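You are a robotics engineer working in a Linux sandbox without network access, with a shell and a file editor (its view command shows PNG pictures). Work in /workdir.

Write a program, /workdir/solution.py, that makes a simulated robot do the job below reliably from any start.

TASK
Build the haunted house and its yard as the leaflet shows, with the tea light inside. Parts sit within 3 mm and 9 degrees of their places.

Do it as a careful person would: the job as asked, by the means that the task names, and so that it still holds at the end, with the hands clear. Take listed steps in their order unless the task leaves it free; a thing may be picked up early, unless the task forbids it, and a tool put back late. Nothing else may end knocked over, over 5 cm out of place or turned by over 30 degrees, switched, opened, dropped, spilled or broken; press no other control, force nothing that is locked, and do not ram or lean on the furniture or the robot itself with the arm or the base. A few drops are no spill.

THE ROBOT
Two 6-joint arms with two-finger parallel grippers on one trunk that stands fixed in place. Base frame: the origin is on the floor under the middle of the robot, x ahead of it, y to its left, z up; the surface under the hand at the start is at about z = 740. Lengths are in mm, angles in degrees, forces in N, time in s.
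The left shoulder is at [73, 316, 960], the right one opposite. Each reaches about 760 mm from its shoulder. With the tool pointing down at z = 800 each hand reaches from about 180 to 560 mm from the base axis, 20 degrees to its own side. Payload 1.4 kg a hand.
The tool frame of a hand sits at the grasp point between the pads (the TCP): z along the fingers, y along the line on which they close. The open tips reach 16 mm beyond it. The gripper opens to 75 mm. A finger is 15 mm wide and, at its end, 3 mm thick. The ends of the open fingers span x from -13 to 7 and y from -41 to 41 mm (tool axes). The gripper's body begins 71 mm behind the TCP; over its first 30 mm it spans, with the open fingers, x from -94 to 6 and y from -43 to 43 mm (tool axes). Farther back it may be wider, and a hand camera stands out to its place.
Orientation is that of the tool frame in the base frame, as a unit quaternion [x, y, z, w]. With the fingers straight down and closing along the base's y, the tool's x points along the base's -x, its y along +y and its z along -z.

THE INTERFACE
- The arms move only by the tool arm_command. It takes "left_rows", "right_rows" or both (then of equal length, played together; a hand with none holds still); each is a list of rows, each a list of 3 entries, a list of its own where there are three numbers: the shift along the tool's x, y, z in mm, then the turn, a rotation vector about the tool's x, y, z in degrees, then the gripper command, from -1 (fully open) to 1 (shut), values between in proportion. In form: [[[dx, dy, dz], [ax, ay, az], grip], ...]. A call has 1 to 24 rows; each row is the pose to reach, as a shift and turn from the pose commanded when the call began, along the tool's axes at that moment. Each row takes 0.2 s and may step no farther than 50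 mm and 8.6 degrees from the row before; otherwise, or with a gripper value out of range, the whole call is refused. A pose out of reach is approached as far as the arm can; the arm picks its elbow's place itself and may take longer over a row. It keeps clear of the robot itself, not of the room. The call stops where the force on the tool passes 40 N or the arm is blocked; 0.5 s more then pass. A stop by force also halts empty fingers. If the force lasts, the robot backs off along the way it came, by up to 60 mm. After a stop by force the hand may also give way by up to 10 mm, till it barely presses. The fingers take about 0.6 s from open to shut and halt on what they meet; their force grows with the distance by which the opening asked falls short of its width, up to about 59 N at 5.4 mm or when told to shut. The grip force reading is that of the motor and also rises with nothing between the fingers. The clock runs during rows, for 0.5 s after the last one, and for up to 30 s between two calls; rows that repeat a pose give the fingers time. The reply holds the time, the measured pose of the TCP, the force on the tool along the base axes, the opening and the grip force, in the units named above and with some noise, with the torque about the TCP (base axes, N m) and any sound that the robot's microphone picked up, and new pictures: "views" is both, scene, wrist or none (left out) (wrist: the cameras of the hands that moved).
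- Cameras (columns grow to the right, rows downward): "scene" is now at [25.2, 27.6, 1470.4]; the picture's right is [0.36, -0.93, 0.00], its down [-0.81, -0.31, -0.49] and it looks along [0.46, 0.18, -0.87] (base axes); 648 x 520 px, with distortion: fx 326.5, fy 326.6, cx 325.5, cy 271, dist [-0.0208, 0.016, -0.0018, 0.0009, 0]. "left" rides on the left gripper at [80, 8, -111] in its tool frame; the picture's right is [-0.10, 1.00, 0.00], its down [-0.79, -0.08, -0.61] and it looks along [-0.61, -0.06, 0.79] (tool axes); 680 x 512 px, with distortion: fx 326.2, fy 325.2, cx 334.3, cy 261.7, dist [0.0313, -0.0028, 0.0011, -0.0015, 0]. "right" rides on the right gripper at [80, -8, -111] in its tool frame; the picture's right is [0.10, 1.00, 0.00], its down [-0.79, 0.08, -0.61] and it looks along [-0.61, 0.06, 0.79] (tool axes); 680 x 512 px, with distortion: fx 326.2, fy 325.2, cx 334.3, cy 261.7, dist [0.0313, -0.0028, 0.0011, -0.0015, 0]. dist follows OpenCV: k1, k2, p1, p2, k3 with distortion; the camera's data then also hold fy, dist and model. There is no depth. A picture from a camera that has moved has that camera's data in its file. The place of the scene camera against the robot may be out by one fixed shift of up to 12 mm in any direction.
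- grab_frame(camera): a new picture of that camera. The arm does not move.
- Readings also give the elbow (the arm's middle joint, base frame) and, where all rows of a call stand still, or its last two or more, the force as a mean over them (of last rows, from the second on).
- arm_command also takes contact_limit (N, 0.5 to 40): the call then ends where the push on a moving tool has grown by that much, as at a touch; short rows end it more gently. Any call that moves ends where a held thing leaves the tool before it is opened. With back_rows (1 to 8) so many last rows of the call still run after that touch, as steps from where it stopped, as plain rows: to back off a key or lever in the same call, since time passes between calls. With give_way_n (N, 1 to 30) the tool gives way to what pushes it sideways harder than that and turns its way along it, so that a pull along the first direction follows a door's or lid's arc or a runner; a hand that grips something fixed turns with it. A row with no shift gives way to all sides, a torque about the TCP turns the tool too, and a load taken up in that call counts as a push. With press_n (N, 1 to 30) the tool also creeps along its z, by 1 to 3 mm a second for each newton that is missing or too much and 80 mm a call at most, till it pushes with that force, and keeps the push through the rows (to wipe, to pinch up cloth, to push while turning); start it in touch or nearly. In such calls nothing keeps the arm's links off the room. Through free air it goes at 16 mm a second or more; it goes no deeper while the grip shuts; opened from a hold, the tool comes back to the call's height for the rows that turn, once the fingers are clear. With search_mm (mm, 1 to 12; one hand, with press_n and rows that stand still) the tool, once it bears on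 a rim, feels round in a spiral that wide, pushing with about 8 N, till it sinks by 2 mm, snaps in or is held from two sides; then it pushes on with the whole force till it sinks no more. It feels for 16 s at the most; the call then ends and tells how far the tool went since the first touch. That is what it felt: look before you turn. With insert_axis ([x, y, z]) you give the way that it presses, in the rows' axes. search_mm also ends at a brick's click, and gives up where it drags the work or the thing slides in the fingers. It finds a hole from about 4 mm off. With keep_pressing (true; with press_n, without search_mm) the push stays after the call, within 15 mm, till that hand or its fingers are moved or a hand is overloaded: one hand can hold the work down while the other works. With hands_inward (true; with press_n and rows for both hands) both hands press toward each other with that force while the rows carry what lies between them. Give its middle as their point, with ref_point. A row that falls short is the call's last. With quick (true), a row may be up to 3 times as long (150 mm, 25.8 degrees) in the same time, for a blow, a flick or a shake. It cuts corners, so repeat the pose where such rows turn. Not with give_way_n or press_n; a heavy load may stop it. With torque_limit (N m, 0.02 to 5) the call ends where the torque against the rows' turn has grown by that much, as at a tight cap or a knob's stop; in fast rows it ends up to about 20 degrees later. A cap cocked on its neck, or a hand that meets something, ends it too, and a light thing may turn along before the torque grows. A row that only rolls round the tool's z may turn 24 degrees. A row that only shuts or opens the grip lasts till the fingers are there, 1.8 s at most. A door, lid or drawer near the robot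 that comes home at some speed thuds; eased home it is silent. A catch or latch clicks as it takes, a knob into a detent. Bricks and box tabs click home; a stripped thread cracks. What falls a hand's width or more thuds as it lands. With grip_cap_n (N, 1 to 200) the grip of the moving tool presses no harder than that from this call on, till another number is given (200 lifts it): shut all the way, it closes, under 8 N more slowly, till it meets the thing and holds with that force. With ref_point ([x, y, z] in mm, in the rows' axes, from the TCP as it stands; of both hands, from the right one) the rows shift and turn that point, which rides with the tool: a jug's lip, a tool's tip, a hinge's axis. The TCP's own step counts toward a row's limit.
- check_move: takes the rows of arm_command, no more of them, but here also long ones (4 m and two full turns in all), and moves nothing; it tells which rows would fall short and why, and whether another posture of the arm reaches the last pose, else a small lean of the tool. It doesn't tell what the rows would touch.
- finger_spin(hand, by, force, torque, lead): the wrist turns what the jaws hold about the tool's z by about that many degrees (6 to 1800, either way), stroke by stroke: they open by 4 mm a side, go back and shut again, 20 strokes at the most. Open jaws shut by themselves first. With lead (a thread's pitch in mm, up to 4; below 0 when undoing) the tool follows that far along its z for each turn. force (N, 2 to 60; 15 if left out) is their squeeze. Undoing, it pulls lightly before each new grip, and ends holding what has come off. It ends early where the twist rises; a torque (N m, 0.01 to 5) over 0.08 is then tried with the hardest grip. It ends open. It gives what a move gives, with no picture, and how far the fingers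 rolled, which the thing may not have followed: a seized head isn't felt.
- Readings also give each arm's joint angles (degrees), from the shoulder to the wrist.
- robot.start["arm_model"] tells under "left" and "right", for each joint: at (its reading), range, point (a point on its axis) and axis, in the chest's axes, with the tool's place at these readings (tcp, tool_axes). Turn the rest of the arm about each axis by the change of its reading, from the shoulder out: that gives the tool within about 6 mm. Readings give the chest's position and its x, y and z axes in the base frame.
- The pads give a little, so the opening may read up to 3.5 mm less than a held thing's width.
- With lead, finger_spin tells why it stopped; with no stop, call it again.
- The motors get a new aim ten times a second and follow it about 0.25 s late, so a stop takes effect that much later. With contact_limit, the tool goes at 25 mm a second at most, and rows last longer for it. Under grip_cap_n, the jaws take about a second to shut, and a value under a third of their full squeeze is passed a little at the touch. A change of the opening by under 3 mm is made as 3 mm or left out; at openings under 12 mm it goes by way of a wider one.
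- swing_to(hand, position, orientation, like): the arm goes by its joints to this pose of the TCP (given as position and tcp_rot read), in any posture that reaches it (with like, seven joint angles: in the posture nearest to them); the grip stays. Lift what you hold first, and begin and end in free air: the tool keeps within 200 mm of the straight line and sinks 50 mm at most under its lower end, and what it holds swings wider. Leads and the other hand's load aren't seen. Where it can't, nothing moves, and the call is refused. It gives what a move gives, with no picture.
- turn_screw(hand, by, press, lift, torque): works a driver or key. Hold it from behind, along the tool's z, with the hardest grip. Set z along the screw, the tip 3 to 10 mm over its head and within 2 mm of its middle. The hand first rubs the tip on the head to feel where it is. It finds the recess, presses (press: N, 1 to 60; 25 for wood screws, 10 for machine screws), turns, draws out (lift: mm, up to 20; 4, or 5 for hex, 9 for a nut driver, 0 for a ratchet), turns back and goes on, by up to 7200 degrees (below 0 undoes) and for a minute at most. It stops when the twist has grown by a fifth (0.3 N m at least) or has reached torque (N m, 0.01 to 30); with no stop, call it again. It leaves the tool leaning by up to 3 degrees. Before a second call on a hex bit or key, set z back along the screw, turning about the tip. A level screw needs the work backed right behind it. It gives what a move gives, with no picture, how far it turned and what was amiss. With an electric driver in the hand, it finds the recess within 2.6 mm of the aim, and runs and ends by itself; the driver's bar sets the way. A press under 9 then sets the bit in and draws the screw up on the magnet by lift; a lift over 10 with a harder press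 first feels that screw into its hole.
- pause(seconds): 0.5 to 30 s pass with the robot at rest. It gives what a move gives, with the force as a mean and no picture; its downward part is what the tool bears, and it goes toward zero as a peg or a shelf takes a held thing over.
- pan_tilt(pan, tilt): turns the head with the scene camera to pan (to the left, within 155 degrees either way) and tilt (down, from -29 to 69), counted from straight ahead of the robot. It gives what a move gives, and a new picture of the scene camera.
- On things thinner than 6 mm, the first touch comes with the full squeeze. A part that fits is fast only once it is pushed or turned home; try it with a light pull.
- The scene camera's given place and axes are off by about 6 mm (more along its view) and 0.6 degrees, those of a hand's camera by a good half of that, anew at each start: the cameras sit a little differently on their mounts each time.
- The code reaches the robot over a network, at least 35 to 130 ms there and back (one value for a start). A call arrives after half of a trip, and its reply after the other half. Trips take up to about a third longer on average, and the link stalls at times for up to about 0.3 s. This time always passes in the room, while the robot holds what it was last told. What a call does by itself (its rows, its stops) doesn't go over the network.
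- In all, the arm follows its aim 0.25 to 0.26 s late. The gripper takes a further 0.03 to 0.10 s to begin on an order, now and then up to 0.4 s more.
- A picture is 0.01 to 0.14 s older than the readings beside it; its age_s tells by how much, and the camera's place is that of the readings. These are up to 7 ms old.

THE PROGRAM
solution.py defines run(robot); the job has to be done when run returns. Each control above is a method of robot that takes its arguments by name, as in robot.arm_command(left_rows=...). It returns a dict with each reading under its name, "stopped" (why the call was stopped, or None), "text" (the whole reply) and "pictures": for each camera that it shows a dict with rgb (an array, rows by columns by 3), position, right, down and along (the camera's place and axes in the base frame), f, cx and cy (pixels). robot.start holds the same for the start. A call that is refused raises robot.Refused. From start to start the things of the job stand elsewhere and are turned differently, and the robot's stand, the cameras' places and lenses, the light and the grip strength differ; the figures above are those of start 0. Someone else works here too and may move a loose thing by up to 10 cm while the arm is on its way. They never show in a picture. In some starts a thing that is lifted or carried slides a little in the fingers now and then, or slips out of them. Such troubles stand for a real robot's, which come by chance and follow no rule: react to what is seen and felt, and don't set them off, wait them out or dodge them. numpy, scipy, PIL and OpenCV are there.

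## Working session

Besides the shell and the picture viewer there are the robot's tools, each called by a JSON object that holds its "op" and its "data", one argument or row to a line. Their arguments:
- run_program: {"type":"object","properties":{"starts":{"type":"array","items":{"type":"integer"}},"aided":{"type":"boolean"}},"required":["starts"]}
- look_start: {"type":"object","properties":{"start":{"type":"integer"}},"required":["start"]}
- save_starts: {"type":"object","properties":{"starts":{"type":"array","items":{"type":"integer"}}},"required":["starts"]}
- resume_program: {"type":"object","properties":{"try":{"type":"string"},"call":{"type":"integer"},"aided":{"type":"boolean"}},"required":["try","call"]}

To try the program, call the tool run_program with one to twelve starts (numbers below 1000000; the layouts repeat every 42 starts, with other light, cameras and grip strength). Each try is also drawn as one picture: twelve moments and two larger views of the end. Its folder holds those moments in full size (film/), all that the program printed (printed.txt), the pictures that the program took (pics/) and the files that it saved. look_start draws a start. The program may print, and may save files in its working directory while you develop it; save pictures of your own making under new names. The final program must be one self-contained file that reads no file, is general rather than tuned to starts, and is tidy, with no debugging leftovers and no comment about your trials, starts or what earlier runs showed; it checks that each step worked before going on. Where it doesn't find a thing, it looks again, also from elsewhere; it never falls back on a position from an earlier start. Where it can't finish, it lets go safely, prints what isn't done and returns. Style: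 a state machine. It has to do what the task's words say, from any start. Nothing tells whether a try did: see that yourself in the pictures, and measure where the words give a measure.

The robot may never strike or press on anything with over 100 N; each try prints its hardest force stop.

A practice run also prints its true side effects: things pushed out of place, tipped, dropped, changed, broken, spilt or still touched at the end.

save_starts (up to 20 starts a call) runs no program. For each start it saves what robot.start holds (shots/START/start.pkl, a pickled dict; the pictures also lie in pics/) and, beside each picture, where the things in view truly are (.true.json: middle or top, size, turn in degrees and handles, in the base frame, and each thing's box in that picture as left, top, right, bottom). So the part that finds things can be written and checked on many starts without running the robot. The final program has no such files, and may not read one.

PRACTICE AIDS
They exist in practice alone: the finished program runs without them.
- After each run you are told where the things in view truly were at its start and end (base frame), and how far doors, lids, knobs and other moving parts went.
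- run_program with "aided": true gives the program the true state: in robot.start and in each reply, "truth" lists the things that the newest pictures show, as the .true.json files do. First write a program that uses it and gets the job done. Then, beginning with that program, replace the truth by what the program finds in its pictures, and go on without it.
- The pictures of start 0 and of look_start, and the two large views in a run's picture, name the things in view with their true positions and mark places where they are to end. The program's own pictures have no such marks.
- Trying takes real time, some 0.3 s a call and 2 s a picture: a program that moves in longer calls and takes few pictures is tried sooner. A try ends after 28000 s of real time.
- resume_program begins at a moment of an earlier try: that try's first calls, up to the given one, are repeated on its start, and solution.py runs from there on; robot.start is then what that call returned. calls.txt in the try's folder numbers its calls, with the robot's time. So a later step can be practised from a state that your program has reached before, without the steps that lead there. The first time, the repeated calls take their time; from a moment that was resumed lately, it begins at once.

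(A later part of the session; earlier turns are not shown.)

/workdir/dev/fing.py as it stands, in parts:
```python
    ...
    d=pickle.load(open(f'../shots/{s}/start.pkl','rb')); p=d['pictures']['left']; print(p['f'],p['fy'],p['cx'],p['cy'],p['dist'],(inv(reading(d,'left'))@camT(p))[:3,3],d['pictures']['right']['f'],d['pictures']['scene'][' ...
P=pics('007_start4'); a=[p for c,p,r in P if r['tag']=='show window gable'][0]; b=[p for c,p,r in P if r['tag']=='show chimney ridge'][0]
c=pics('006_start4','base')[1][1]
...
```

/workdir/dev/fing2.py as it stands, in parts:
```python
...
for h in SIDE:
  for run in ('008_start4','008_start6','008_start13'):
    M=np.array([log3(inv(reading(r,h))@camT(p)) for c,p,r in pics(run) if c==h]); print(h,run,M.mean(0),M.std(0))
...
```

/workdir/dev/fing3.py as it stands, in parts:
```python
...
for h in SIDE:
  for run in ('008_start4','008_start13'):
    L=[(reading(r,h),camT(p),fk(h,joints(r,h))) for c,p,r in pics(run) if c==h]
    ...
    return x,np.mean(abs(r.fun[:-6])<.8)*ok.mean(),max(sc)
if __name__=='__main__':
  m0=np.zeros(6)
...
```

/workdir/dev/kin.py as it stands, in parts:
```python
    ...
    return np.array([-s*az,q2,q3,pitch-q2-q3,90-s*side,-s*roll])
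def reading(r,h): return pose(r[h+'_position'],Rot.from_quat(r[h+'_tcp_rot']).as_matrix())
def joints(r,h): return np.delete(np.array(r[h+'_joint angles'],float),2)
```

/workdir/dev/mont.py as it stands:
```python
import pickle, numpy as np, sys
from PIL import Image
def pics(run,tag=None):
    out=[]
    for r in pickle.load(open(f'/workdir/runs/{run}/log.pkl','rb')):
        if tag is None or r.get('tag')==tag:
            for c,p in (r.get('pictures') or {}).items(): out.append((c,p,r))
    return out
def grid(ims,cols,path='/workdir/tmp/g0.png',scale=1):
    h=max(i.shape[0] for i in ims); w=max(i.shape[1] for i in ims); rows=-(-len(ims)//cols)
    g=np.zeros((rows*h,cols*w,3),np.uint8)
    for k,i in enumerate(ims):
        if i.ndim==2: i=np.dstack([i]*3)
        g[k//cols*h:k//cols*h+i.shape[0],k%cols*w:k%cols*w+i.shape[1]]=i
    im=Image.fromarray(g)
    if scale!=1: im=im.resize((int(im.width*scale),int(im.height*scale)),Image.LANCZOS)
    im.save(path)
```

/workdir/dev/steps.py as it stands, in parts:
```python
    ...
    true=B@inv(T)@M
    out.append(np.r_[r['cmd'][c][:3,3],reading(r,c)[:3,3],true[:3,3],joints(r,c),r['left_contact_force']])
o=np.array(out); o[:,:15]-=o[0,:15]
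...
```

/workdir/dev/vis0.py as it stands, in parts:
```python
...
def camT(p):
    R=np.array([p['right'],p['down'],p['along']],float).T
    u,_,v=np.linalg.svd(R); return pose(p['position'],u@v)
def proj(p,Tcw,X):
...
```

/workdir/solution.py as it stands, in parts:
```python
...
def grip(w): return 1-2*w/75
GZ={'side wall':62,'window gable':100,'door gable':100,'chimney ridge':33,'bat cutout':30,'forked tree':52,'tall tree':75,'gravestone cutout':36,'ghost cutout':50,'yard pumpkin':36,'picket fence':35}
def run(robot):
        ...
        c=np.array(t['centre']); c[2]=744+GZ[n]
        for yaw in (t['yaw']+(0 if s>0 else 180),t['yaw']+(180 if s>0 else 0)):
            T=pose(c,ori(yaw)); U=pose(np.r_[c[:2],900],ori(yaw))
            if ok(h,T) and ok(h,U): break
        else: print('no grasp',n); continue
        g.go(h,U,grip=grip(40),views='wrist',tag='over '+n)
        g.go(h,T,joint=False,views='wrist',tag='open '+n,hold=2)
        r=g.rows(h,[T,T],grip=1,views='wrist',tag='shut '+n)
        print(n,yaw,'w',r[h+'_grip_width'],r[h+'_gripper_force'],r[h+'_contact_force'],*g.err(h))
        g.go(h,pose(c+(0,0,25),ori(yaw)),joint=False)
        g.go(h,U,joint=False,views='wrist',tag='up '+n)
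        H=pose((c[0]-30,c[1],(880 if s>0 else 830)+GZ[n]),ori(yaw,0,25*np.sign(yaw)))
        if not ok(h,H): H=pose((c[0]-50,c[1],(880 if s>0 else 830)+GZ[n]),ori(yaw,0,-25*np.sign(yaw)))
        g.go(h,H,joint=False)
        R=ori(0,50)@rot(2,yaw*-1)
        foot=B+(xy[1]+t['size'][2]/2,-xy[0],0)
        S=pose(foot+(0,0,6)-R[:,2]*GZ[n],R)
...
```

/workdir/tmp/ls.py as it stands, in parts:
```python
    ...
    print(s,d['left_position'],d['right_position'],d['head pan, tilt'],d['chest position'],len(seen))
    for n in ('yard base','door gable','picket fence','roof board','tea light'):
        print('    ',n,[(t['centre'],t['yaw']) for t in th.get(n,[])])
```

```bash
cd /workdir/dev; mkdir -p src; cat > src/10_geometry.py <<'E'
import math
from dataclasses import dataclass, field

import cv2
import numpy as np
from scipy.spatial.transform import Rotation

# --------------------------------------------------------------------------
# Poses (4 x 4 matrices; mm and degrees)
# --------------------------------------------------------------------------


def turn(axis, degrees):
    """Turn about a coordinate axis; an array of angles gives an array of poses."""
    angle = np.radians(degrees)
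    i, j = (axis + 1) % 3, (axis + 2) % 3
    T = np.zeros(np.shape(angle) + (4, 4))
    T[..., axis, axis] = T[..., 3, 3] = 1
    T[..., i, i] = T[..., j, j] = np.cos(angle)
    T[..., j, i] = np.sin(angle)
    T[..., i, j] = -T[..., j, i]
    return T


def shift(x=0.0, y=0.0, z=0.0):
    T = np.eye(4)
    T[:3, 3] = x, y, z
    return T


def twist(v):
    """Pose from a shift and a rotation vector (six numbers, or rows of six)."""
    v = np.asarray(v, float)
    T = np.zeros(v.shape[:-1] + (4, 4))
    if v.ndim == 1:
        T[:3, :3] = cv2.Rodrigues(np.radians(v[3:]))[0]
    else:
        T[:, :3, :3] = Rotation.from_rotvec(v[:, 3:], degrees=True).as_matrix()
    T[..., :3, 3] = v[..., :3]
    T[..., 3, 3] = 1
    return T


def untwist(T):
    vector = Rotation.from_matrix(T[..., :3, :3]).as_rotvec(degrees=True)
    return np.concatenate([T[..., :3, 3], vector], -1)


inv = np.linalg.inv


def apply(T, points):
    """Points (n, 3) moved by a pose, or by each of an array of poses."""
    return np.asarray(points, float) @ np.swapaxes(T[..., :3, :3], -1, -2) + T[..., None, :3, 3]


def norm(v):
    return np.linalg.norm(v, axis=-1)


def unit(v):
    return v / np.maximum(norm(v), 1e-9)[..., None]


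def gap(A, B):
    """Distance and angle between two poses."""
    d = untwist(inv(A) @ B)
    return norm(d[..., :3]), norm(d[..., 3:])


def heading(T):
    return math.degrees(math.atan2(T[1, 0], T[0, 0]))


def flat(x, y, z, yaw):
    return shift(x, y, z) @ turn(2, yaw)


# --------------------------------------------------------------------------
# The robot
# --------------------------------------------------------------------------

SIDE = {"left": 1.0, "right": -1.0}
OTHER = {"left": "right", "right": "left"}
SHOULDER = np.array([60.0, 300.0, 960.0])
SHOULDER_OUT, UPPER_ARM, FOREARM, ELBOW_OUT, WRIST = 20.0, 264.0, 245.0, 60.0, 73.7
HAND = np.array([44.1, 0.0, 166.5])
JOINT_RANGE = np.array([[-148, 173], [-88, 118], [2, 175], [-88, 88], [2, 178], [-118, 118.0]])
FULL_OPENING = 75.0
DOWN = turn(1, 180)


def links(hand, q):
    """Frames of the six joints and of the tool, for one posture or rows of them."""
    s, q = SIDE[hand], np.asarray(q, float)
    steps = (shift(*SHOULDER * (1, s, 1)) @ turn(2, -s * q[..., 0]),
             shift(x=SHOULDER_OUT) @ turn(1, q[..., 1]),
             shift(z=UPPER_ARM) @ turn(1, q[..., 2]),
             shift(-ELBOW_OUT, 0, FOREARM) @ turn(1, q[..., 3]),
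             shift(z=WRIST) @ turn(0, s * (90 - q[..., 4])),
             turn(2, -s * q[..., 5]),
             shift(*HAND))
    frames = [steps[0]]
    for step in steps[1:]:
        frames.append(frames[-1] @ step)
    return frames


def forward(hand, q):
    return links(hand, q)[-1]


def backward(hand, T):
    """Joint angles for a tool pose or an array of them; NaN where it is too far."""
    s = SIDE[hand]
    wrist = T[..., :3, 3] - T[..., :3, :3] @ HAND - SHOULDER * (1, s, 1)
    azimuth = np.degrees(np.arctan2(wrist[..., 1], wrist[..., 0]))
    local = turn(2, -azimuth) @ T
    pitch = np.degrees(np.arctan2(local[..., 0, 2], local[..., 2, 2])) % 360
    lean = np.degrees(np.arcsin(np.clip(-local[..., 1, 2], -1, 1)))
    rest = turn(0, -lean) @ turn(1, -pitch) @ local
    roll = np.degrees(np.arctan2(rest[..., 1, 0], rest[..., 0, 0]))
    out = norm(wrist[..., :2]) - SHOULDER_OUT - WRIST * np.sin(np.radians(pitch))
    up = wrist[..., 2] - WRIST * np.cos(np.radians(pitch))
    fore = math.hypot(FOREARM, ELBOW_OUT)
    cosine = (out**2 + up**2 - UPPER_ARM**2 - fore**2) / (2 * UPPER_ARM * fore)
    bend = np.arccos(np.where(abs(cosine) <= 1, cosine, np.nan))
    shoulder = np.degrees(np.arctan2(out, up) - np.arctan2(fore * np.sin(bend), UPPER_ARM + fore * cosine))
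    elbow = np.degrees(bend + math.atan2(ELBOW_OUT, FOREARM))
    return np.stack([-s * azimuth, shoulder, elbow, pitch - shoulder - elbow, 90 - s * lean, -s * roll], -1)


def slack(q):
    """Degrees left to the nearest joint stop or to a stretched elbow; negative out of reach."""
    room = np.minimum(q - JOINT_RANGE[:, 0], JOINT_RANGE[:, 1] - q).min(-1)
    return np.nan_to_num(np.minimum(room, (q[..., 2] - 20) / 2), nan=-90.0)


def hand_weight_torques(hand, q):
    frames = links(hand, q)
    middle = apply(frames[-1], [(-35, 0, -110)])[0]
    axes = [frames[j][:3, 1] for j in (1, 2, 3)] + [-SIDE[hand] * frames[4][:3, 0]]
    return np.array([axis @ np.cross(middle - frames[j + 1][:3, 3], (0, 0, -0.012))
                     for j, axis in enumerate(axes)])


def camera_mount(hand):
    return shift(80.4, 7.9 * SIDE[hand], -111.3) @ turn(2, 90 + 5.6 * SIDE[hand]) @ turn(0, -37.76)
E
cat > src/20_models.py <<'E'
# --------------------------------------------------------------------------
# The kit: every piece is a few extruded outlines
# --------------------------------------------------------------------------

TABLE_Z, BOARD, THICK, TAB, SLOT = 740.0, 12.0, 4.0, 7.7, 4.6


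class Prism:
    """An outline with holes, extruded from `low` to `high` along the z of its frame.

    Cut edges are burnt dark. `face` tells how the faces look: "dark", "light"
    (lighter than anything seen in their holes) or "painted".
    """

    CELL = 0.5

    def __init__(self, outline, low, high, face="painted", holes=(), frame=None, step=2.0, burnt=True):
        self.outline = np.asarray(outline, float)
        self.holes = [np.asarray(h, float)[::-1] for h in holes]
        self.low, self.high, self.face, self.burnt = low, high, face, burnt
        self.frame = np.eye(4) if frame is None else frame
        rims = [self._rim(self.outline, step)] + [self._rim(h, 2.0) for h in self.holes]
        self.points, self.normals, self.lengths = (np.concatenate(x) for x in zip(*rims))
        self.in_hole = np.arange(len(self.points)) >= len(rims[0][0])
        self.box = np.array([np.r_[self.outline.min(0), low], np.r_[self.outline.max(0), high]])
        self.origin = self.box[0, :2] - 30
        size = np.int32((self.box[1, :2] + 30 - self.origin) / self.CELL)
        solid = np.zeros(size[::-1], np.uint8)
        cv2.fillPoly(solid, [np.int32(np.round((self.outline - self.origin) / self.CELL * 16))], 1, shift=4)
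        self.field = self.CELL * (cv2.distanceTransform(1 - solid, cv2.DIST_L2, 5)
                                  - cv2.distanceTransform(solid, cv2.DIST_L2, 5) + solid)

    @staticmethod
    def _rim(corners, step):
        points, normals, lengths = [], [], []
        for a, b in zip(corners, np.roll(corners, -1, 0)):
            length = norm(b - a)
            if length < 1.2:
                continue
            along = (b - a) / length
            count = max(1, round((length - 1.5) / step))
            at = 0.75 + (np.arange(count) + 0.5) * (length - 1.5) / count
            points += list(a + at[:, None] * along)
            normals += [(along[1], -along[0])] * count
            lengths += [length / count] * count
        return np.array(points), np.array(normals), np.array(lengths)

    def distance(self, points):
        """Signed distance of points given in the prism's frame."""
        cells = (points[..., :2] - self.origin) / self.CELL
        kept = np.clip(cells, 0, np.array(self.field.shape[::-1]) - 1.0)
        index = np.int32(kept + 0.5)
        side = self.field[index[..., 1], index[..., 0]] + 0.8 * self.CELL * norm(cells - kept)
        level = np.maximum(self.low - points[..., 2], points[..., 2] - self.high)
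        return np.where((side > 0) & (level > 0), np.hypot(side, level), np.maximum(side, level))

    def hides(self, points, eye, margin):
        """Which of the points lie behind this prism, seen from the eye (all in its frame)."""
        first, last = ray_in_box(points, eye, self.box + [[-margin], [margin]])
        hit = np.flatnonzero(first < last)
        hidden = np.zeros(len(points), bool)
        at = first[hit, None] + (last - first)[hit, None] * np.linspace(0.02, 0.98, 16)
        probes = points[hit, None] + at[..., None] * (eye - points[hit])[:, None]
        hidden[hit] = self.distance(probes).min(1) < margin
        return hidden

    def edges(self, eye):
        """Edges facing the eye: points, tangents, way to the brighter side, whether that is known, length."""
        facing = ((eye[:2] - self.points) * self.normals).sum(1) > 0
        out = np.c_[self.normals, np.zeros(len(facing))]
        along = np.cross((0, 0, 1.0), out)
        found = []
        for level, up in ((self.low, -1.0), (self.high, 1.0)):
            points = np.c_[self.points, np.full(len(facing), level)]
            if (eye[2] - level) * up <= 0:
                keep, bright, known = facing & ~self.in_hole, np.tile((0, 0, up), (len(out), 1)), self.burnt
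            elif self.face == "dark":
                keep, bright, known = ~facing, out, True
            else:
                keep, bright = np.ones_like(facing), -out
                known = (facing & self.burnt) | (self.in_hole & (self.face == "light"))
            known = np.broadcast_to(known, keep.shape)
            found.append((points[keep], along[keep], bright[keep], known[keep], self.lengths[keep]))
        sides = unit(np.roll(self.outline, -1, 0) - self.outline) @ [[0, -1], [1, 0]]
        before = np.roll(sides, 1, 0)
        sight = eye[:2] - self.outline
        convex = before[:, 0] * sides[:, 1] - before[:, 1] * sides[:, 0] > 0
        grazed = np.flatnonzero(convex & ((sight * sides).sum(1) * (sight * before).sum(1) < 0))
        count = max(3, round((self.high - self.low) / 2))
        for part in (np.arange(count) + 1) / (count + 1):
            n = len(grazed)
            found.append((np.c_[self.outline[grazed], np.full(n, self.low + part * (self.high - self.low))],
                          np.tile((0, 0, 1.0), (n, 1)), np.c_[(sides + before)[grazed], np.zeros(n)],
                          np.full(n, self.burnt), np.full(n, 2.0)))
        return [np.concatenate(x) for x in zip(*found)]


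def ray_in_box(points, eye, box):
    """The stretch of each way from a point (0) to the eye (1) that lies in a box."""
    way = eye - points
    way = np.where(abs(way) < 1e-9, 1e-9, way)
    a, b = (box[0] - points) / way, (box[1] - points) / way
    return np.maximum(np.minimum(a, b).max(-1), 0), np.minimum(np.maximum(a, b).min(-1), 1)


def mirrored(half):
    """A closed outline from its right half, listed from the bottom up."""
    return list(half) + [(-x, z) for x, z in reversed(half) if x > 1e-6]


def arc(x, y, rx, ry, first, last, count):
    return [(x + rx * math.cos(a), y + ry * math.sin(a)) for a in np.radians(np.linspace(first, last, count))]


def circle(x, y, r, count=24):
    return arc(x, y, r, r, 0, 360 - 360 / count, count)


def oblong(x, y, width, depth):
    return [(x + i * width / 2, y + j * depth / 2) for i, j in ((-1, -1), (1, -1), (1, 1), (-1, 1))]


def tab(half):
    return [(half - 1.5, 0), (half, 1.5), (half, TAB)]


def slit(x, mouth, end):
    """A cross-lap slit with a flared mouth, from left to right."""
    flare = mouth + math.copysign(2.3, end - mouth)
    return [(x - 3.6, mouth), (x - 2.3, flare), (x - 2.3, end), (x + 2.3, end), (x + 2.3, flare), (x + 3.6, mouth)]


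def plate(outline, face="painted", holes=()):
    """An upright plate: x along it, y across it, z up from its foot."""
    return [Prism(outline, -THICK / 2, THICK / 2, face, holes, turn(0, 90))]


def gable(half_tab, holes):
    return plate(mirrored(tab(half_tab) + slit(42, TAB, 42.7) + [
        (54, TAB), (54, 77.7), (35.8, 93.9), (39.2, 97.7), (39, 99.8), (29.7, 108.1), (27.6, 108.2),
        (24.2, 104.2), (3.4, 122.7), (2.3, 120.7), (2.3, 110.7)]), holes=holes)


SHAPES = {
    "wall": plate(mirrored(tab(19) + [(54, TAB), (54, 77.7)] + slit(42, 77.7, 42.4)[::-1])),
    "door gable": gable(23, [[(-10.7, 13.5), (10.7, 13.5)] + arc(0, 44.5, 10.7, 10.7, 0, 180, 7)]),
    "window gable": gable(15, [circle(0, 85.7, 9.2, 14)]),
    "ridge": plate([(-63.5, 0)] + slit(-52, 0, 10.8) + slit(32, 0, 10.8) + [(63.5, 0), (63.5, 39)]
                   + slit(52, 39, 27.2)[::-1]
                   + [p for x in (30.8, 16.5, 2.2, -12.1) for p in ((x + 4.3, 39), (x, 44.5), (x - 4.3, 39))]
                   + [(-26, 39), (-26, 56.6), (-23, 56.6), (-23, 63), (-47, 63), (-47, 56.6), (-44, 56.6),
                      (-44, 39), (-63.5, 39)]),
    "bat": plate(mirrored(slit(0, 0, 11.8)[3:] + [
        (8.3, 0), (11, 11.4), (19.4, 9.2), (23.4, 16), (31.8, 15), (36.8, 24.4), (28.2, 36.6), (16.4, 37.8),
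        (9.2, 31.4), (7.2, 42), (3, 35.8)]), "dark"),
    "forked tree": plate(mirrored(tab(10) + [
        (15.5, TAB), (9.4, 20.5), (9.4, 57.5), (24, 77), (32, 83), (34.3, 86.5), (32, 89.5), (25, 87), (25, 109),
        (21, 111), (17.5, 109), (17, 80), (6.5, 65.5), (3.8, 65), (2.3, 62), (2.3, 37.5)]), "dark"),
    "tall tree": plate(mirrored(slit(0, 0, 30.5)[3:] + [
        (16.5, 0), (9.5, 16), (9.5, 68), (20, 79.5), (30, 81), (32, 84.5), (29.5, 87.5), (19, 85.5), (8.6, 76),
        (6.4, 91), (19.3, 106.5), (18, 110.5), (14.7, 110.3), (5.6, 100), (3.6, 122)]), "dark"),
    "fence": plate(mirrored(tab(27.2) + [(36.5, TAB)] + [
        p for x in (32, 19.2, 6.4) for p in ((x + 4.5, 39), (x + 4.5, 40.7), (x, 46.7), (x - 4.5, 40.7), (x - 4.5, 39))])),
    "ghost": plate(mirrored(tab(12) + [(18.5, TAB), (16.2, 35), (25, 42), (26, 45.5), (23, 48.5), (14.7, 45.3)]
                            + arc(0, 51.5, 14.5, 14.5, 0, 90, 6))),
    "pumpkin": plate(mirrored(tab(15.7) + arc(7, 25, 18, 19, -55, 90, 9) + [(3.3, 43.6), (3.3, 52)])),
    "gravestone": plate(mirrored(tab(7.5) + [(13.5, TAB)] + arc(0, 34.2, 13.5, 13.5, 0, 90, 6))),
}

HOUSE = (-35.0, 42.0)
BASE_SLOTS = [(-35, 84, 30.6, SLOT), (-35, 0, 46.6, SLOT), (-77, 42, SLOT, 38.6), (7, 42, SLOT, 38.6),
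              (74, 55, 20.6, SLOT), (48, -18, 15.6, SLOT), (92, -18, 15.6, SLOT), (22, -58, 32, SLOT),
              (70, -96, 55, SLOT), (-70, -96, 55, SLOT), (-85, -52, 24.6, SLOT)]
SHAPES["base"] = [Prism(oblong(0, 0, 228, 220), -BOARD, 0, "light",
                        [oblong(*s) for s in BASE_SLOTS] + [circle(*HOUSE, 20.3)], step=6)]
E
cat > src/30_belief.py <<'E'
# --------------------------------------------------------------------------
# What is known: one Kalman filter over the arms' errors and the things' poses
# --------------------------------------------------------------------------

ARM_ERRORS = {  # block: spread before anything is seen
    "stand": [1.5, 1.5, 1.0, 0.2, 0.2, 0.3],
    "zero": [0.7, 1.0, 1.0, 2.0, 2.0, 3.0],
    "gain": [0.15, 0.3, 0.2, 0.25, 0.25, 0.15],
    "sag": [0.1, 0.15, 0.4, 0.5],
    "wobble": [0.04, 0.04, 0.05, 0.15, 0.1, 0.12],
    "mount": [2.3, 2.0, 4.5, 0.3, 0.3, 0.3],
}
MIDDLE_POSTURE = np.array([0, 40, 70, 60, 90, 0.0])
BACKLASH = 0.125


@dataclass
class Thing:
    name: str
    shape: list
    parent: str = None  # a thing, a hand or None for the room
    nominal: np.ndarray = None


@dataclass
class ArmState:
    reading: np.ndarray = None
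    joints: np.ndarray = None
    opening: float = FULL_OPENING
    force: np.ndarray = None
    play: float = 0.0  # how far the first joint's link trails its motor


class Belief:
    def __init__(self):
        self.blocks, self.x, self.P = {}, np.zeros(0), np.zeros((0, 0))
        self.things = {}
        self.arms = {hand: ArmState() for hand in SIDE}
        for hand in SIDE:
            for block, spread in ARM_ERRORS.items():
                self.restart((hand, block), spread)
        self.restart(("scene", "mount"), [7, 7, 10, 0.6, 0.6, 0.6])

    def restart(self, key, spread):
        if key not in self.blocks:
            self.blocks[key] = np.arange(len(spread)) + len(self.x)
            self.x, self.P = np.pad(self.x, (0, len(spread))), np.pad(self.P, (0, len(spread)))
        at = self.blocks[key]
        self.x[at] = self.P[at] = self.P[:, at] = 0
        self.P[at, at] = np.square(spread)

    def loosen(self, name, spread):
        at = self.blocks[name]
        self.P[at, at] += np.square(spread)

    def spread(self, name):
        at = self.blocks[name]
        return np.sqrt(self.P[at, at])

    def put(self, name, parent, pose, spread, shape=None):
        """Believe a thing to be at a pose in its parent's frame."""
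        self.things[name] = Thing(name, shape or self.things[name].shape, parent, pose)
        self.restart(name, spread)

    def attach(self, name, parent, spread):
        self.put(name, parent, inv(self.pose(parent)) @ self.pose(name), spread)

    def children(self, parent):
        return [name for name, thing in self.things.items() if thing.parent == parent]

    def read(self, reply):
        for hand, arm in self.arms.items():
            if hand + "_position" not in reply:
                continue
            reading = shift(*reply[hand + "_position"])
            reading[:3, :3] = Rotation.from_quat(reply[hand + "_tcp_rot"]).as_matrix()
            joints = np.delete(np.array(reply[hand + "_joint angles"], float), 2)
            if arm.joints is not None:
                self._follow(hand, joints - arm.joints)
            arm.reading, arm.joints = reading, joints
            arm.opening = reply[hand + "_grip_width"]
            arm.force = np.array(reply[hand + "_contact_force"], float)

    def _follow(self, hand, moved):
        """A moving arm takes up its backlash and forgets its last small errors."""
        arm = self.arms[hand]
        arm.play = float(np.clip(arm.play - moved[0], -BACKLASH, BACKLASH))
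        kept = np.exp(-np.maximum(abs(moved) - 0.1, 0) / 3 - max(norm(moved) - 0.2, 0) / 25)
        at = self.blocks[hand, "wobble"]
        self.x[at] *= kept
        self.P[at] *= kept[:, None]
        self.P[:, at] *= kept
        self.P[at, at] += (1 - kept**2) * np.square(ARM_ERRORS["wobble"])

    def correction(self, hand, q, x=None, play=0.0):
        """The pose that turns a tool reading at this posture into the tool's true pose."""
        x = self.x if x is None else x
        part = {block: x[..., self.blocks[hand, block]] for block in ARM_ERRORS}
        true = q + part["zero"] + part["wobble"] + part["gain"] * np.radians(q - MIDDLE_POSTURE)
        true[..., 0] += play
        true[..., 1:5] += part["sag"] * hand_weight_torques(hand, q)
        shoulder = shift(*SHOULDER * (1, SIDE[hand], 1))
        return shoulder @ twist(part["stand"]) @ inv(shoulder) @ forward(hand, true) @ inv(forward(hand, q))

    def pose(self, name, x=None):
        """True pose of a thing or a tool in the room; rows of states give an array of poses."""
        x = self.x if x is None else x
        if name is None:
            return np.eye(4)
        if name in SIDE:
            arm = self.arms[name]
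            return self.correction(name, arm.joints, x, arm.play) @ arm.reading
        return self.pose(self.things[name].parent, x) @ self.local(name, x)

    def local(self, name, x=None):
        return self.things[name].nominal @ twist((self.x if x is None else x)[..., self.blocks[name]])

    def mount(self, hand, x=None):
        return camera_mount(hand) @ twist((self.x if x is None else x)[..., self.blocks[hand, "mount"]])

    def camera(self, picture, x=None):
        x = self.x if x is None else x
        if picture.camera in SIDE:
            return self.pose(picture.camera, x) @ self.mount(picture.camera, x)
        return picture.given @ twist(x[..., self.blocks["scene", "mount"]])

    def reading_for(self, hand, true):
        """What the arm reads when its tool is truly at this pose."""
        reading = true
        for _ in range(3):
            q = backward(hand, reading)
            if np.isnan(q).any():
                q = self.arms[hand].joints if reading is true else last
            reading, last = inv(self.correction(hand, q, play=self.arms[hand].play)) @ true, q
        return reading

    def predict(self, relation):
        """A pose that depends on the state: its value, Jacobian and covariance."""
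        poses = relation(np.vstack([self.x, self.x + 1e-3 * np.eye(len(self.x))]))
        H = untwist(inv(poses[0]) @ poses[1:]).T / 1e-3
        return poses[0], H, H @ self.P @ H.T + np.diag([1e-3] * 3 + [1e-4] * 3)

    def learn(self, relation, H, prior, found, posterior):
        """Take over the pose and covariance that a measurement gave for a relation."""
        gain = self.P @ H.T @ inv(prior)
        for _ in range(3):
            self.x = self.x + gain @ untwist(inv(relation(self.x)) @ found)
        self.P = self.P - gain @ (prior - posterior) @ gain.T
        self.P = (self.P + self.P.T) / 2
E
cat > src/40_vision.py <<'E'
# --------------------------------------------------------------------------
# Seeing: the models' edges are fitted to the edges in a picture
# --------------------------------------------------------------------------


class Lens:
    def __init__(self, data):
        self.focal = np.array([data["f"], data.get("fy", data["f"])], float)
        self.centre = np.array([data["cx"], data["cy"]], float)
        self.dist = np.array(data.get("dist", np.zeros(5)), float)
        self.size = np.array(data["rgb"].shape[1::-1])

    def project(self, points):
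        """Pixels of points given in the camera's frame."""
        depth = np.maximum(points[..., 2], 1.0)
        x, y = np.clip(points[..., 0] / depth, -2, 2), np.clip(points[..., 1] / depth, -2, 2)
        k1, k2, p1, p2, k3 = self.dist
        r = x * x + y * y
        radial = 1 + r * (k1 + r * (k2 + r * k3))
        return self.centre + self.focal * np.stack([x * radial + 2 * p1 * x * y + p2 * (r + 2 * x * x),
                                                    y * radial + p1 * (r + 2 * y * y) + 2 * p2 * x * y], -1)

    def shows(self, pixels, border=5):
        return ((pixels > border) & (pixels < self.size - 1 - border)).all(-1)


class Picture(Lens):
    def __init__(self, camera, data):
        super().__init__(data)
        self.camera = camera
        u, _, v = np.linalg.svd(np.array([data["right"], data["down"], data["along"]], float).T)
        self.given = shift(*data["position"])
        self.given[:3, :3] = u @ v
        self.rgb = cv2.GaussianBlur(np.asarray(data["rgb"], np.float32), (0, 0), 0.7)
        self.light = (self.rgb.mean(2) + self.rgb.max(2)) / 2
        self._maps = {}

    def sample(self, image, pixels):
        pixels = pixels.astype(np.float32)
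        return cv2.remap(image, pixels[..., 0], pixels[..., 1], cv2.INTER_CUBIC, borderMode=cv2.BORDER_REPLICATE)

    def edge_maps(self, blur):
        """Nearness to an edge: eight maps by the way it brightens, eight for colour edges of either way."""
        if not self._maps:
            level = cv2.GaussianBlur(self.light, (0, 0), 2) + 40
            dx, dy = (cv2.Sobel(np.dstack([self.light, self.rgb]), -1, *d, scale=1 / 8) / level[..., None]
                      for d in ((1, 0), (0, 1)))
            maps = []
            for angle in np.radians(np.arange(0, 180, 45)):
                across = dx * math.cos(angle) + dy * math.sin(angle)
                clean = abs(across) - 0.8 * abs(dy * math.cos(angle) - dx * math.sin(angle))
                maps.append((clean[..., 0] * (across[..., 0] > 0), clean[..., 0] * (across[..., 0] < 0),
                             clean[..., 1:].max(2)))
            order = [m[k] for k in (0, 1, 2, 2) for m in maps]
            self._maps[0] = np.clip(np.float32(order) / 0.06 - 0.2, 0, 1)
        if blur not in self._maps:
            disc = cv2.getStructuringElement(cv2.MORPH_ELLIPSE, (2 * (blur // 2) + 1,) * 2)
            near = [cv2.GaussianBlur(cv2.dilate(m, disc), (0, 0), blur / 2) for m in self._maps[0][:12]]
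            near = [m - 0.6 * cv2.blur(m, (6 * blur + 15,) * 2) for m in near]
            self._maps[blur] = np.float32(near + near[8:])
        return self._maps[blur]


@dataclass
class Edges:
    """Sample points on a model's edges, in the model's frame."""
    points: np.ndarray
    tangents: np.ndarray
    bright: np.ndarray
    known: np.ndarray
    lengths: np.ndarray

    def __getitem__(self, keep):
        return Edges(*(values[keep] for values in vars(self).values()))

    def __len__(self):
        return len(self.points)

    @staticmethod
    def join(several):
        return Edges(*(np.concatenate(x) for x in zip(*(vars(e).values() for e in several))))

    def moved(self, T):
        R = T[:3, :3].T
        return Edges(apply(T, self.points), self.tangents @ R, self.bright @ R, self.known, self.lengths)

    def in_picture(self, lens, T):
        """Pixels, unit normals toward the brighter side, and weights by length in the picture."""
        pixels = lens.project(apply(T, self.points))
        along = (lens.project(apply(T, self.points + 0.1 * self.tangents)) - pixels) * 10
        normals = unit(along @ [[0, 1], [-1, 0]])
        side = ((lens.project(apply(T, self.points + 0.1 * self.bright)) - pixels) * normals).sum(-1)
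        return pixels, normals * np.where(side < 0, -1, 1)[..., None], np.minimum(norm(along) * self.lengths / 3, 1.5)


def facing_edges(shape, eye):
    """A shape's edges that the shape itself does not hide from an eye in its frame."""
    edges = Edges.join([Edges(*prism.edges(apply(inv(prism.frame), [eye])[0])).moved(prism.frame) for prism in shape])
    for prism in shape:
        back = inv(prism.frame)
        edges = edges[~prism.hides(apply(back, edges.points), apply(back, [eye])[0], -0.35)]
    return edges


def finger_edges(opening):
    """The outlines of the two fingertips as the hand's own camera sees them, in the tool's frame."""
    rows = []
    for side in (1, -1):
        for a, b, bright in (((6.5, 2.3, 13), (6.5, 5.6, -9), (0, 1, 0)), ((-5.4, 0, 12.8), (-30, 0, -20.4), (0, -1, 0)),
                             ((6.5, 0.5, 14.5), (6.5, 1.7, 14.5), (0, 0, 1))):
            a, b = (np.multiply(np.add(p, (0, opening / 2, 0)), (1, side, 1)) for p in (a, b))
            for part in np.linspace(0, 1, max(4, int(norm(b - a) / 2))):
                rows.append((a + part * (b - a), unit(b - a), np.multiply(bright, (1.0, side, 1)), True, 2.0))
    return Edges(*(np.array(x) for x in zip(*rows)))


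def edge_scores(picture, edges, poses, blur, most=160):
    """How well the edges lie on the picture's, for each of an array of poses (model in camera)."""
    edges = edges[np.unique(np.linspace(0, len(edges) - 1, most).astype(int))]
    maps, scores = picture.edge_maps(blur), []
    for some in np.array_split(poses, 1 + len(poses) // 1500):
        alike = some if np.ptp(some[:, :3, :3], axis=0).max() > 0.4 else some[:1]
        _, normals, weights = edges.in_picture(picture, alike)
        bins = np.int32(np.round(np.arctan2(normals[..., 1], normals[..., 0]) / (math.pi / 4))) % 8 + 8 * ~edges.known
        pixels = picture.project(apply(some, edges.points))
        index = np.int32(np.clip(pixels, 0, picture.size - 1) + 0.49)
        found = maps[bins, index[..., 1], index[..., 0]] * picture.shows(pixels, 1)
        scores.append((found * weights).sum(1) / weights.sum(1))
    return np.concatenate(scores)


def pixel_jacobian(picture, edges, T):
    """Pixels per unit of a twist of the model, shaped (point, 2, 6)."""
    moved = picture.project(apply(T @ twist(np.vstack([np.zeros(6), 0.01 * np.eye(6)])), edges.points))
    return np.moveaxis(moved[1:] - moved[0], 0, -1) / 0.01


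def coarse_fit(picture, edges, T, prior, rng):
    """The twist, within the prior's spread, that brings the edges near the picture's."""
    J = pixel_jacobian(picture, edges, T)
    doubt = math.sqrt(np.einsum("nia,ab,nib->n", J, prior, J).mean())
    best, spread, unlikely = np.zeros(6), 1.7 * prior, inv(prior)
    for blur in (b for b in (8, 4, 2, 2) if doubt > 0.55 * b):
        tries = rng.multivariate_normal(best, spread, int(np.clip(25 * doubt**2, 500, 5000)), method="eigh")
        tries[0] = best
        scores = edge_scores(picture, edges, T @ twist(tries), blur)
        scores -= 0.003 * np.einsum("na,ab,nb->n", tries, unlikely, tries)
        best = tries[np.argmax(scores)]
        spread = inv(unlikely + np.einsum("nia,nib->ab", J, J) / len(edges) / (0.45 * blur)**2)
        doubt = min(doubt, 2.0 * blur)
    return best


@dataclass
class Fit:
    pose: np.ndarray  # model in camera
    covariance: np.ndarray
    share: float  # of the expected edges that were found
    amount: float  # of edge that was found
    surprise: float  # squared distance from what was expected, in standard deviations


def edge_offsets(picture, edges, pixels, normals, reach):
    """For each sample the places of the two clearest edges along its normal, and their clearness."""
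    steps = np.arange(-reach - 1, reach + 1.01, 0.5)
    probes = pixels[:, None] + steps[:, None] * normals[:, None]
    light, colour = picture.sample(picture.light, probes), picture.sample(picture.rgb, probes)
    slope = np.where(edges.known[:, None], light[:, 2:] - light[:, :-2], norm(colour[:, 2:] - colour[:, :-2]) / 1.5)
    clear = slope / (light.mean(1, keepdims=True) + 40)
    before, here, after = slope[:, :-2], slope[:, 1:-1], slope[:, 2:]
    peaks = np.where((here >= before) & (here > after), clear[:, 1:-1], 0)
    places = steps[2:-2] + 0.25 * (before - after) / np.minimum(before - 2 * here + after, -1e-6)
    order = np.argsort(-peaks, 1)[:, :2]
    peaks = np.take_along_axis(peaks, order, 1)
    peaks[:, 1] *= peaks[:, 1] > 0.35 * peaks[:, 0]
    return np.take_along_axis(places, order, 1), np.clip(peaks / 0.04 - 0.7, 0, 1) * picture.shows(pixels, 3)[:, None]


def fine_fit(picture, edges, T, prior, start):
    """Robust least squares of the edge distances, from the twist `start` on."""
    d, unlikely = start.copy(), inv(prior)
    for reach, width in ((4, 1.5), (3, 0.8), (2.5, 0.6)):
        pixels, normals, weights = edges.in_picture(picture, T @ twist(d))
        J = np.einsum("ni,nia->na", normals, pixel_jacobian(picture, edges, T @ twist(d)))
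        places, clear = edge_offsets(picture, edges, pixels, normals, reach)
        step = np.zeros(6)
        for _ in range(6):
            misses = places - (J @ step)[:, None]
            belief = clear / (1 + (misses / width)**2)**1.5
            pick = np.arange(len(edges)), belief.argmax(1)
            w = weights * belief[pick] / (0.35 + weights.sum() / 300)
            information = (J.T * w) @ J
            step = np.linalg.solve(information + unlikely, (J.T * w) @ places[pick] - unlikely @ d)
        d = untwist(twist(d) @ twist(step))
    amount = (weights * clear[pick] * (abs(misses[pick]) < 1.2)).sum()
    return Fit(T @ twist(d), inv(information + unlikely), amount / weights.sum(), amount, d @ unlikely @ d)
E
cat > load.py <<'E'
import glob, sys
for _f in sorted(glob.glob('/workdir/dev/src/*.py')): exec(compile(open(_f).read(),_f,'exec'))
np.set_printoptions(precision=2,suppress=True,linewidth=170)
from mont import *
def draw(pic,T,edges,im=None,k=2,col=(0,255,0)):
    if im is None: im=cv2.resize(np.uint8(np.clip(pic.rgb,0,255)),None,fx=k,fy=k,interpolation=cv2.INTER_CUBIC)
    px=pic.project(apply(T,edges.points))
    for (u,v),kn in zip(px,edges.known):
        u,v=int(round((u+.5)*k-.5)),int(round((v+.5)*k-.5))
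        if 0<=u<im.shape[1]-1 and 0<=v<im.shape[0]-1: im[v:v+2,u:u+2]=col if kn else (0,200,255)
    return im
def orth(pic,T,x0,x1,y0,y1,res,z=0,tick=10):
    X,Y=np.meshgrid(np.arange(x0,x1+1e-6,res),np.arange(y1,y0-1e-6,-res))
    uv=pic.project(apply(T,np.c_[X.ravel(),Y.ravel(),np.full(X.size,z)])).reshape(X.shape+(2,)).astype(np.float32)
    im=np.uint8(np.clip(cv2.remap(pic.rgb,uv[...,0],uv[...,1],cv2.INTER_CUBIC),0,255))
    if tick:
        for x in range(int(np.ceil(x0/tick))*tick,int(x1)+1,tick): im[::5,min(int(round((x-x0)/res)),im.shape[1]-1)]=(255,0,0) if x==0 else (0,160,255)
        for y in range(int(np.ceil(y0/tick))*tick,int(y1)+1,tick): im[min(int(round((y1-y)/res)),im.shape[0]-1),::5]=(255,0,0) if y==0 else (0,160,255)
    return im
E
cat > t_cal.py <<'E'
from load import *
import time, pickle
def seen(B,pic,name,edges):
    cam=B.camera(pic); T=inv(cam)@B.pose(name)
    edges=edges[pic.shows(pic.project(apply(T,edges.points)))]
    P=apply(inv(B.pose(pic.camera))@B.pose(name),edges.points); eye=B.mount(pic.camera)[:3,3]; w=B.arms[pic.camera].opening/2
    pt=pic.project(apply(inv(B.mount(pic.camera)),[(0,0,20)]))[0]
    return edges[pic.project(apply(T,edges.points))[:,1]<pt[1]-20]
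def calib(run,b,show=True):
    B=Belief(); rng=np.random.default_rng(0)
    B.put('base',None,flat(b[0],b[1],752,b[2]),[.3,.3,.1,.05,.05,.3],SHAPES['base'])
    out=[]; E=[]; nf={'left':0,'right':0}
    for r in pickle.load(open(f'../runs/{run}/log.pkl','rb')):
        B.read(r)
        for c,p in (r.get('pictures') or {}).items():
            pic=Picture(c,p)
            if r['tag']=='cal':
                t=time.time()
                if nf[c]<2:
                    nf[c]+=1; rel=lambda x:inv(B.mount(c,x)); T,H,S=B.predict(rel); e=finger_edges(B.arms[c].opening)
                    f=fine_fit(pic,e,T,S,coarse_fit(pic,e,T,S,rng)); B.learn(rel,H,S,f.pose,f.covariance)
                    if show: print(' fingers',c,round(f.share,2),B.x[B.blocks[c,'mount']])
                rel=lambda x:inv(B.camera(pic,x))@B.pose('base',x); T,H,S=B.predict(rel)
                e=seen(B,pic,'base',facing_edges(SHAPES['base'],inv(T)[:3,3]))
                if len(e)<50: continue
                f=fine_fit(pic,e,T,S,coarse_fit(pic,e,T,S,rng)); B.learn(rel,H,S,f.pose,f.covariance)
                E.append(np.r_[untwist(inv(T)@f.pose),f.share,f.amount,f.surprise,time.time()-t])
            else: out.append((r['tag'],pic,B.camera(pic),B.pose(c),r))
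    E=np.array(E)
    if show:
        print(E[:3]); print('late rms',np.sqrt((np.r_[E[8:20],E[30:]]**2).mean(0)),'min share',np.sort(E[:,6])[:4])
        for h in SIDE: print(h,{k:B.x[B.blocks[h,k]] for k in ('stand','zero','sag','mount')})
    return out
if __name__=='__main__':
    O={}
    for run,b in (('008_start4',(425,60,-90)),('008_start6',(425,60,-90)),('008_start13',(383,63,-87))):
        O[run]=[(t,{**r['pictures'][p.camera]},p.camera,C,T,r['truth']) for t,p,C,T,r in calib(run,b)]
    pickle.dump(O,open('posed.pkl','wb'))
E
python3 t_cal.py
```

```text
 fingers left 0.84 [-1.43  0.57  0.01  0.08 -0.02  0.12]
 fingers left 0.79 [-1.52  0.86 -0.04  0.19  0.01  0.11]
 fingers right 0.84 [ 1.51  1.08  3.81  0.02  0.05 -0.12]
 fingers right 0.76 [ 1.08  1.34  3.78  0.12  0.22 -0.07]
[[  4.15   2.28   3.49   1.21  -1.66  -2.4    0.9  372.33   1.41   0.76]
 [  0.66   1.01   2.14   0.33   0.03  -0.07   0.94 328.04   2.69   0.27]
 [ -1.1   -0.15  -0.24   0.07  -0.07   0.12   0.8  437.2    1.52   0.21]]
late rms [  0.65   0.8    0.4    0.12   0.09   0.08   0.93 376.86   4.85   0.23] min share [0.78 0.8  0.8  0.82]
left {'stand': array([ 1.69,  2.16, -0.49,  0.5 , -0.45, -0.02]), 'zero': array([0.17, 0.36, 0.25, 0.14, 0.1 , 2.6 ]), 'sag': array([ 0.05, -0.07,  0.24, -0.08]), 'mount': array([-1.61,  0.86,  0.11,  0.24,  0.04,  0.15])}
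right {'stand': array([ 7.08,  2.53, -1.91, -0.35, -0.37, -0.07]), 'zero': array([-0.21,  1.37, -1.06,  3.27,  1.38,  0.54]), 'sag': array([ 0.  ,  0.02,  0.31, -0.46]), 'mount': array([ 0.95,  1.07,  4.04,  0.09,  0.26, -0.14])}
 fingers left 0.72 [ 0.55  2.62 -1.66 -0.07  0.06  0.13]
 fingers left 0.83 [ 0.49  2.67 -1.66 -0.05  0.09  0.1 ]
 fingers right 0.75 [-0.44 -1.84 -0.97  0.12 -0.03  0.04]
 fingers right 0.52 [-0.29 -1.8  -0.93  0.14 -0.09  0.03]
[[  1.53  -4.57   0.67  -1.26  -1.02   1.08   0.9  307.65   1.07   0.88]
 [  1.61   2.21   1.16   0.74  -0.52   0.01   0.86 261.58   5.81   0.36]
 [ -0.49  -1.65  -0.75  -0.49  -0.03  -0.08   0.85 507.46   3.24   0.46]]
late rms [  0.52   0.61   0.39   0.11   0.08   0.08   0.89 387.56   3.28   0.24] min share [0.65 0.72 0.78 0.81]
left {'stand': array([ 0.94, -1.31, -0.47,  0.08, -0.14, -0.1 ]), 'zero': array([ 0.54,  0.43, -0.7 ,  0.28,  2.08, -0.27]), 'sag': array([ 0.04,  0.1 ,  0.19, -0.25]), 'mount': array([ 1.05,  2.49, -1.54, -0.08, -0.12,  0.06])}
right {'stand': array([ 1.74,  1.77,  0.54, -0.18, -0.28,  0.04]), 'zero': array([ 0.22,  0.31, -0.34,  0.64,  0.92, -1.47]), 'sag': array([0.06, 0.03, 0.03, 0.52]), 'mount': array([-1.42, -2.48, -0.55, -0.13,  0.32,  0.08])}
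 fingers left 0.82 [ 0.7   0.28 -9.29  0.07  0.07  0.14]
 fingers left 0.75 [ 0.72  0.32 -9.34  0.08  0.07  0.2 ]
 fingers right 0.78 [ 1.34  0.41 -0.07  0.06  0.06 -0.16]
 fingers right 0.79 [ 1.34  0.54 -0.1   0.09  0.06 -0.17]
[[ -1.5   -4.05   5.65  -1.43   0.07   4.82   0.94 436.53   4.18   0.7 ]
 [ -1.69   0.68   0.02   0.22   0.28  -0.02   0.99 424.66   2.92   0.32]
 [ -1.4    0.53  -2.23  -0.61   0.29   0.2    0.86 397.94   7.71   0.24]]
late rms [  0.44   0.4    0.26   0.08   0.08   0.07   0.94 384.8    1.67   0.21] min share [0.86 0.88 0.88 0.88]
left {'stand': array([-3.24, -2.23, -0.39,  0.24, -0.25, -0.06]), 'zero': array([ 0.34,  0.14,  0.46, -1.77, -0.01, -4.57]), 'sag': array([ 0.03, -0.07,  0.34,  0.25]), 'mount': array([ 0.52, -0.01, -9.11, -0.01,  0.15,  0.33])}
right {'stand': array([-0.81,  2.23, -0.43, -0.14, -0.03,  0.02]), 'zero': array([ 0.11, -0.17, -0.08, -0.4 ,  0.73, -0.08]), 'sag': array([ 0.06,  0.1 , -0.08,  0.31]), 'mount': array([ 0.79,  0.2 ,  0.09, -0.  ,  0.27, -0.17])}
```

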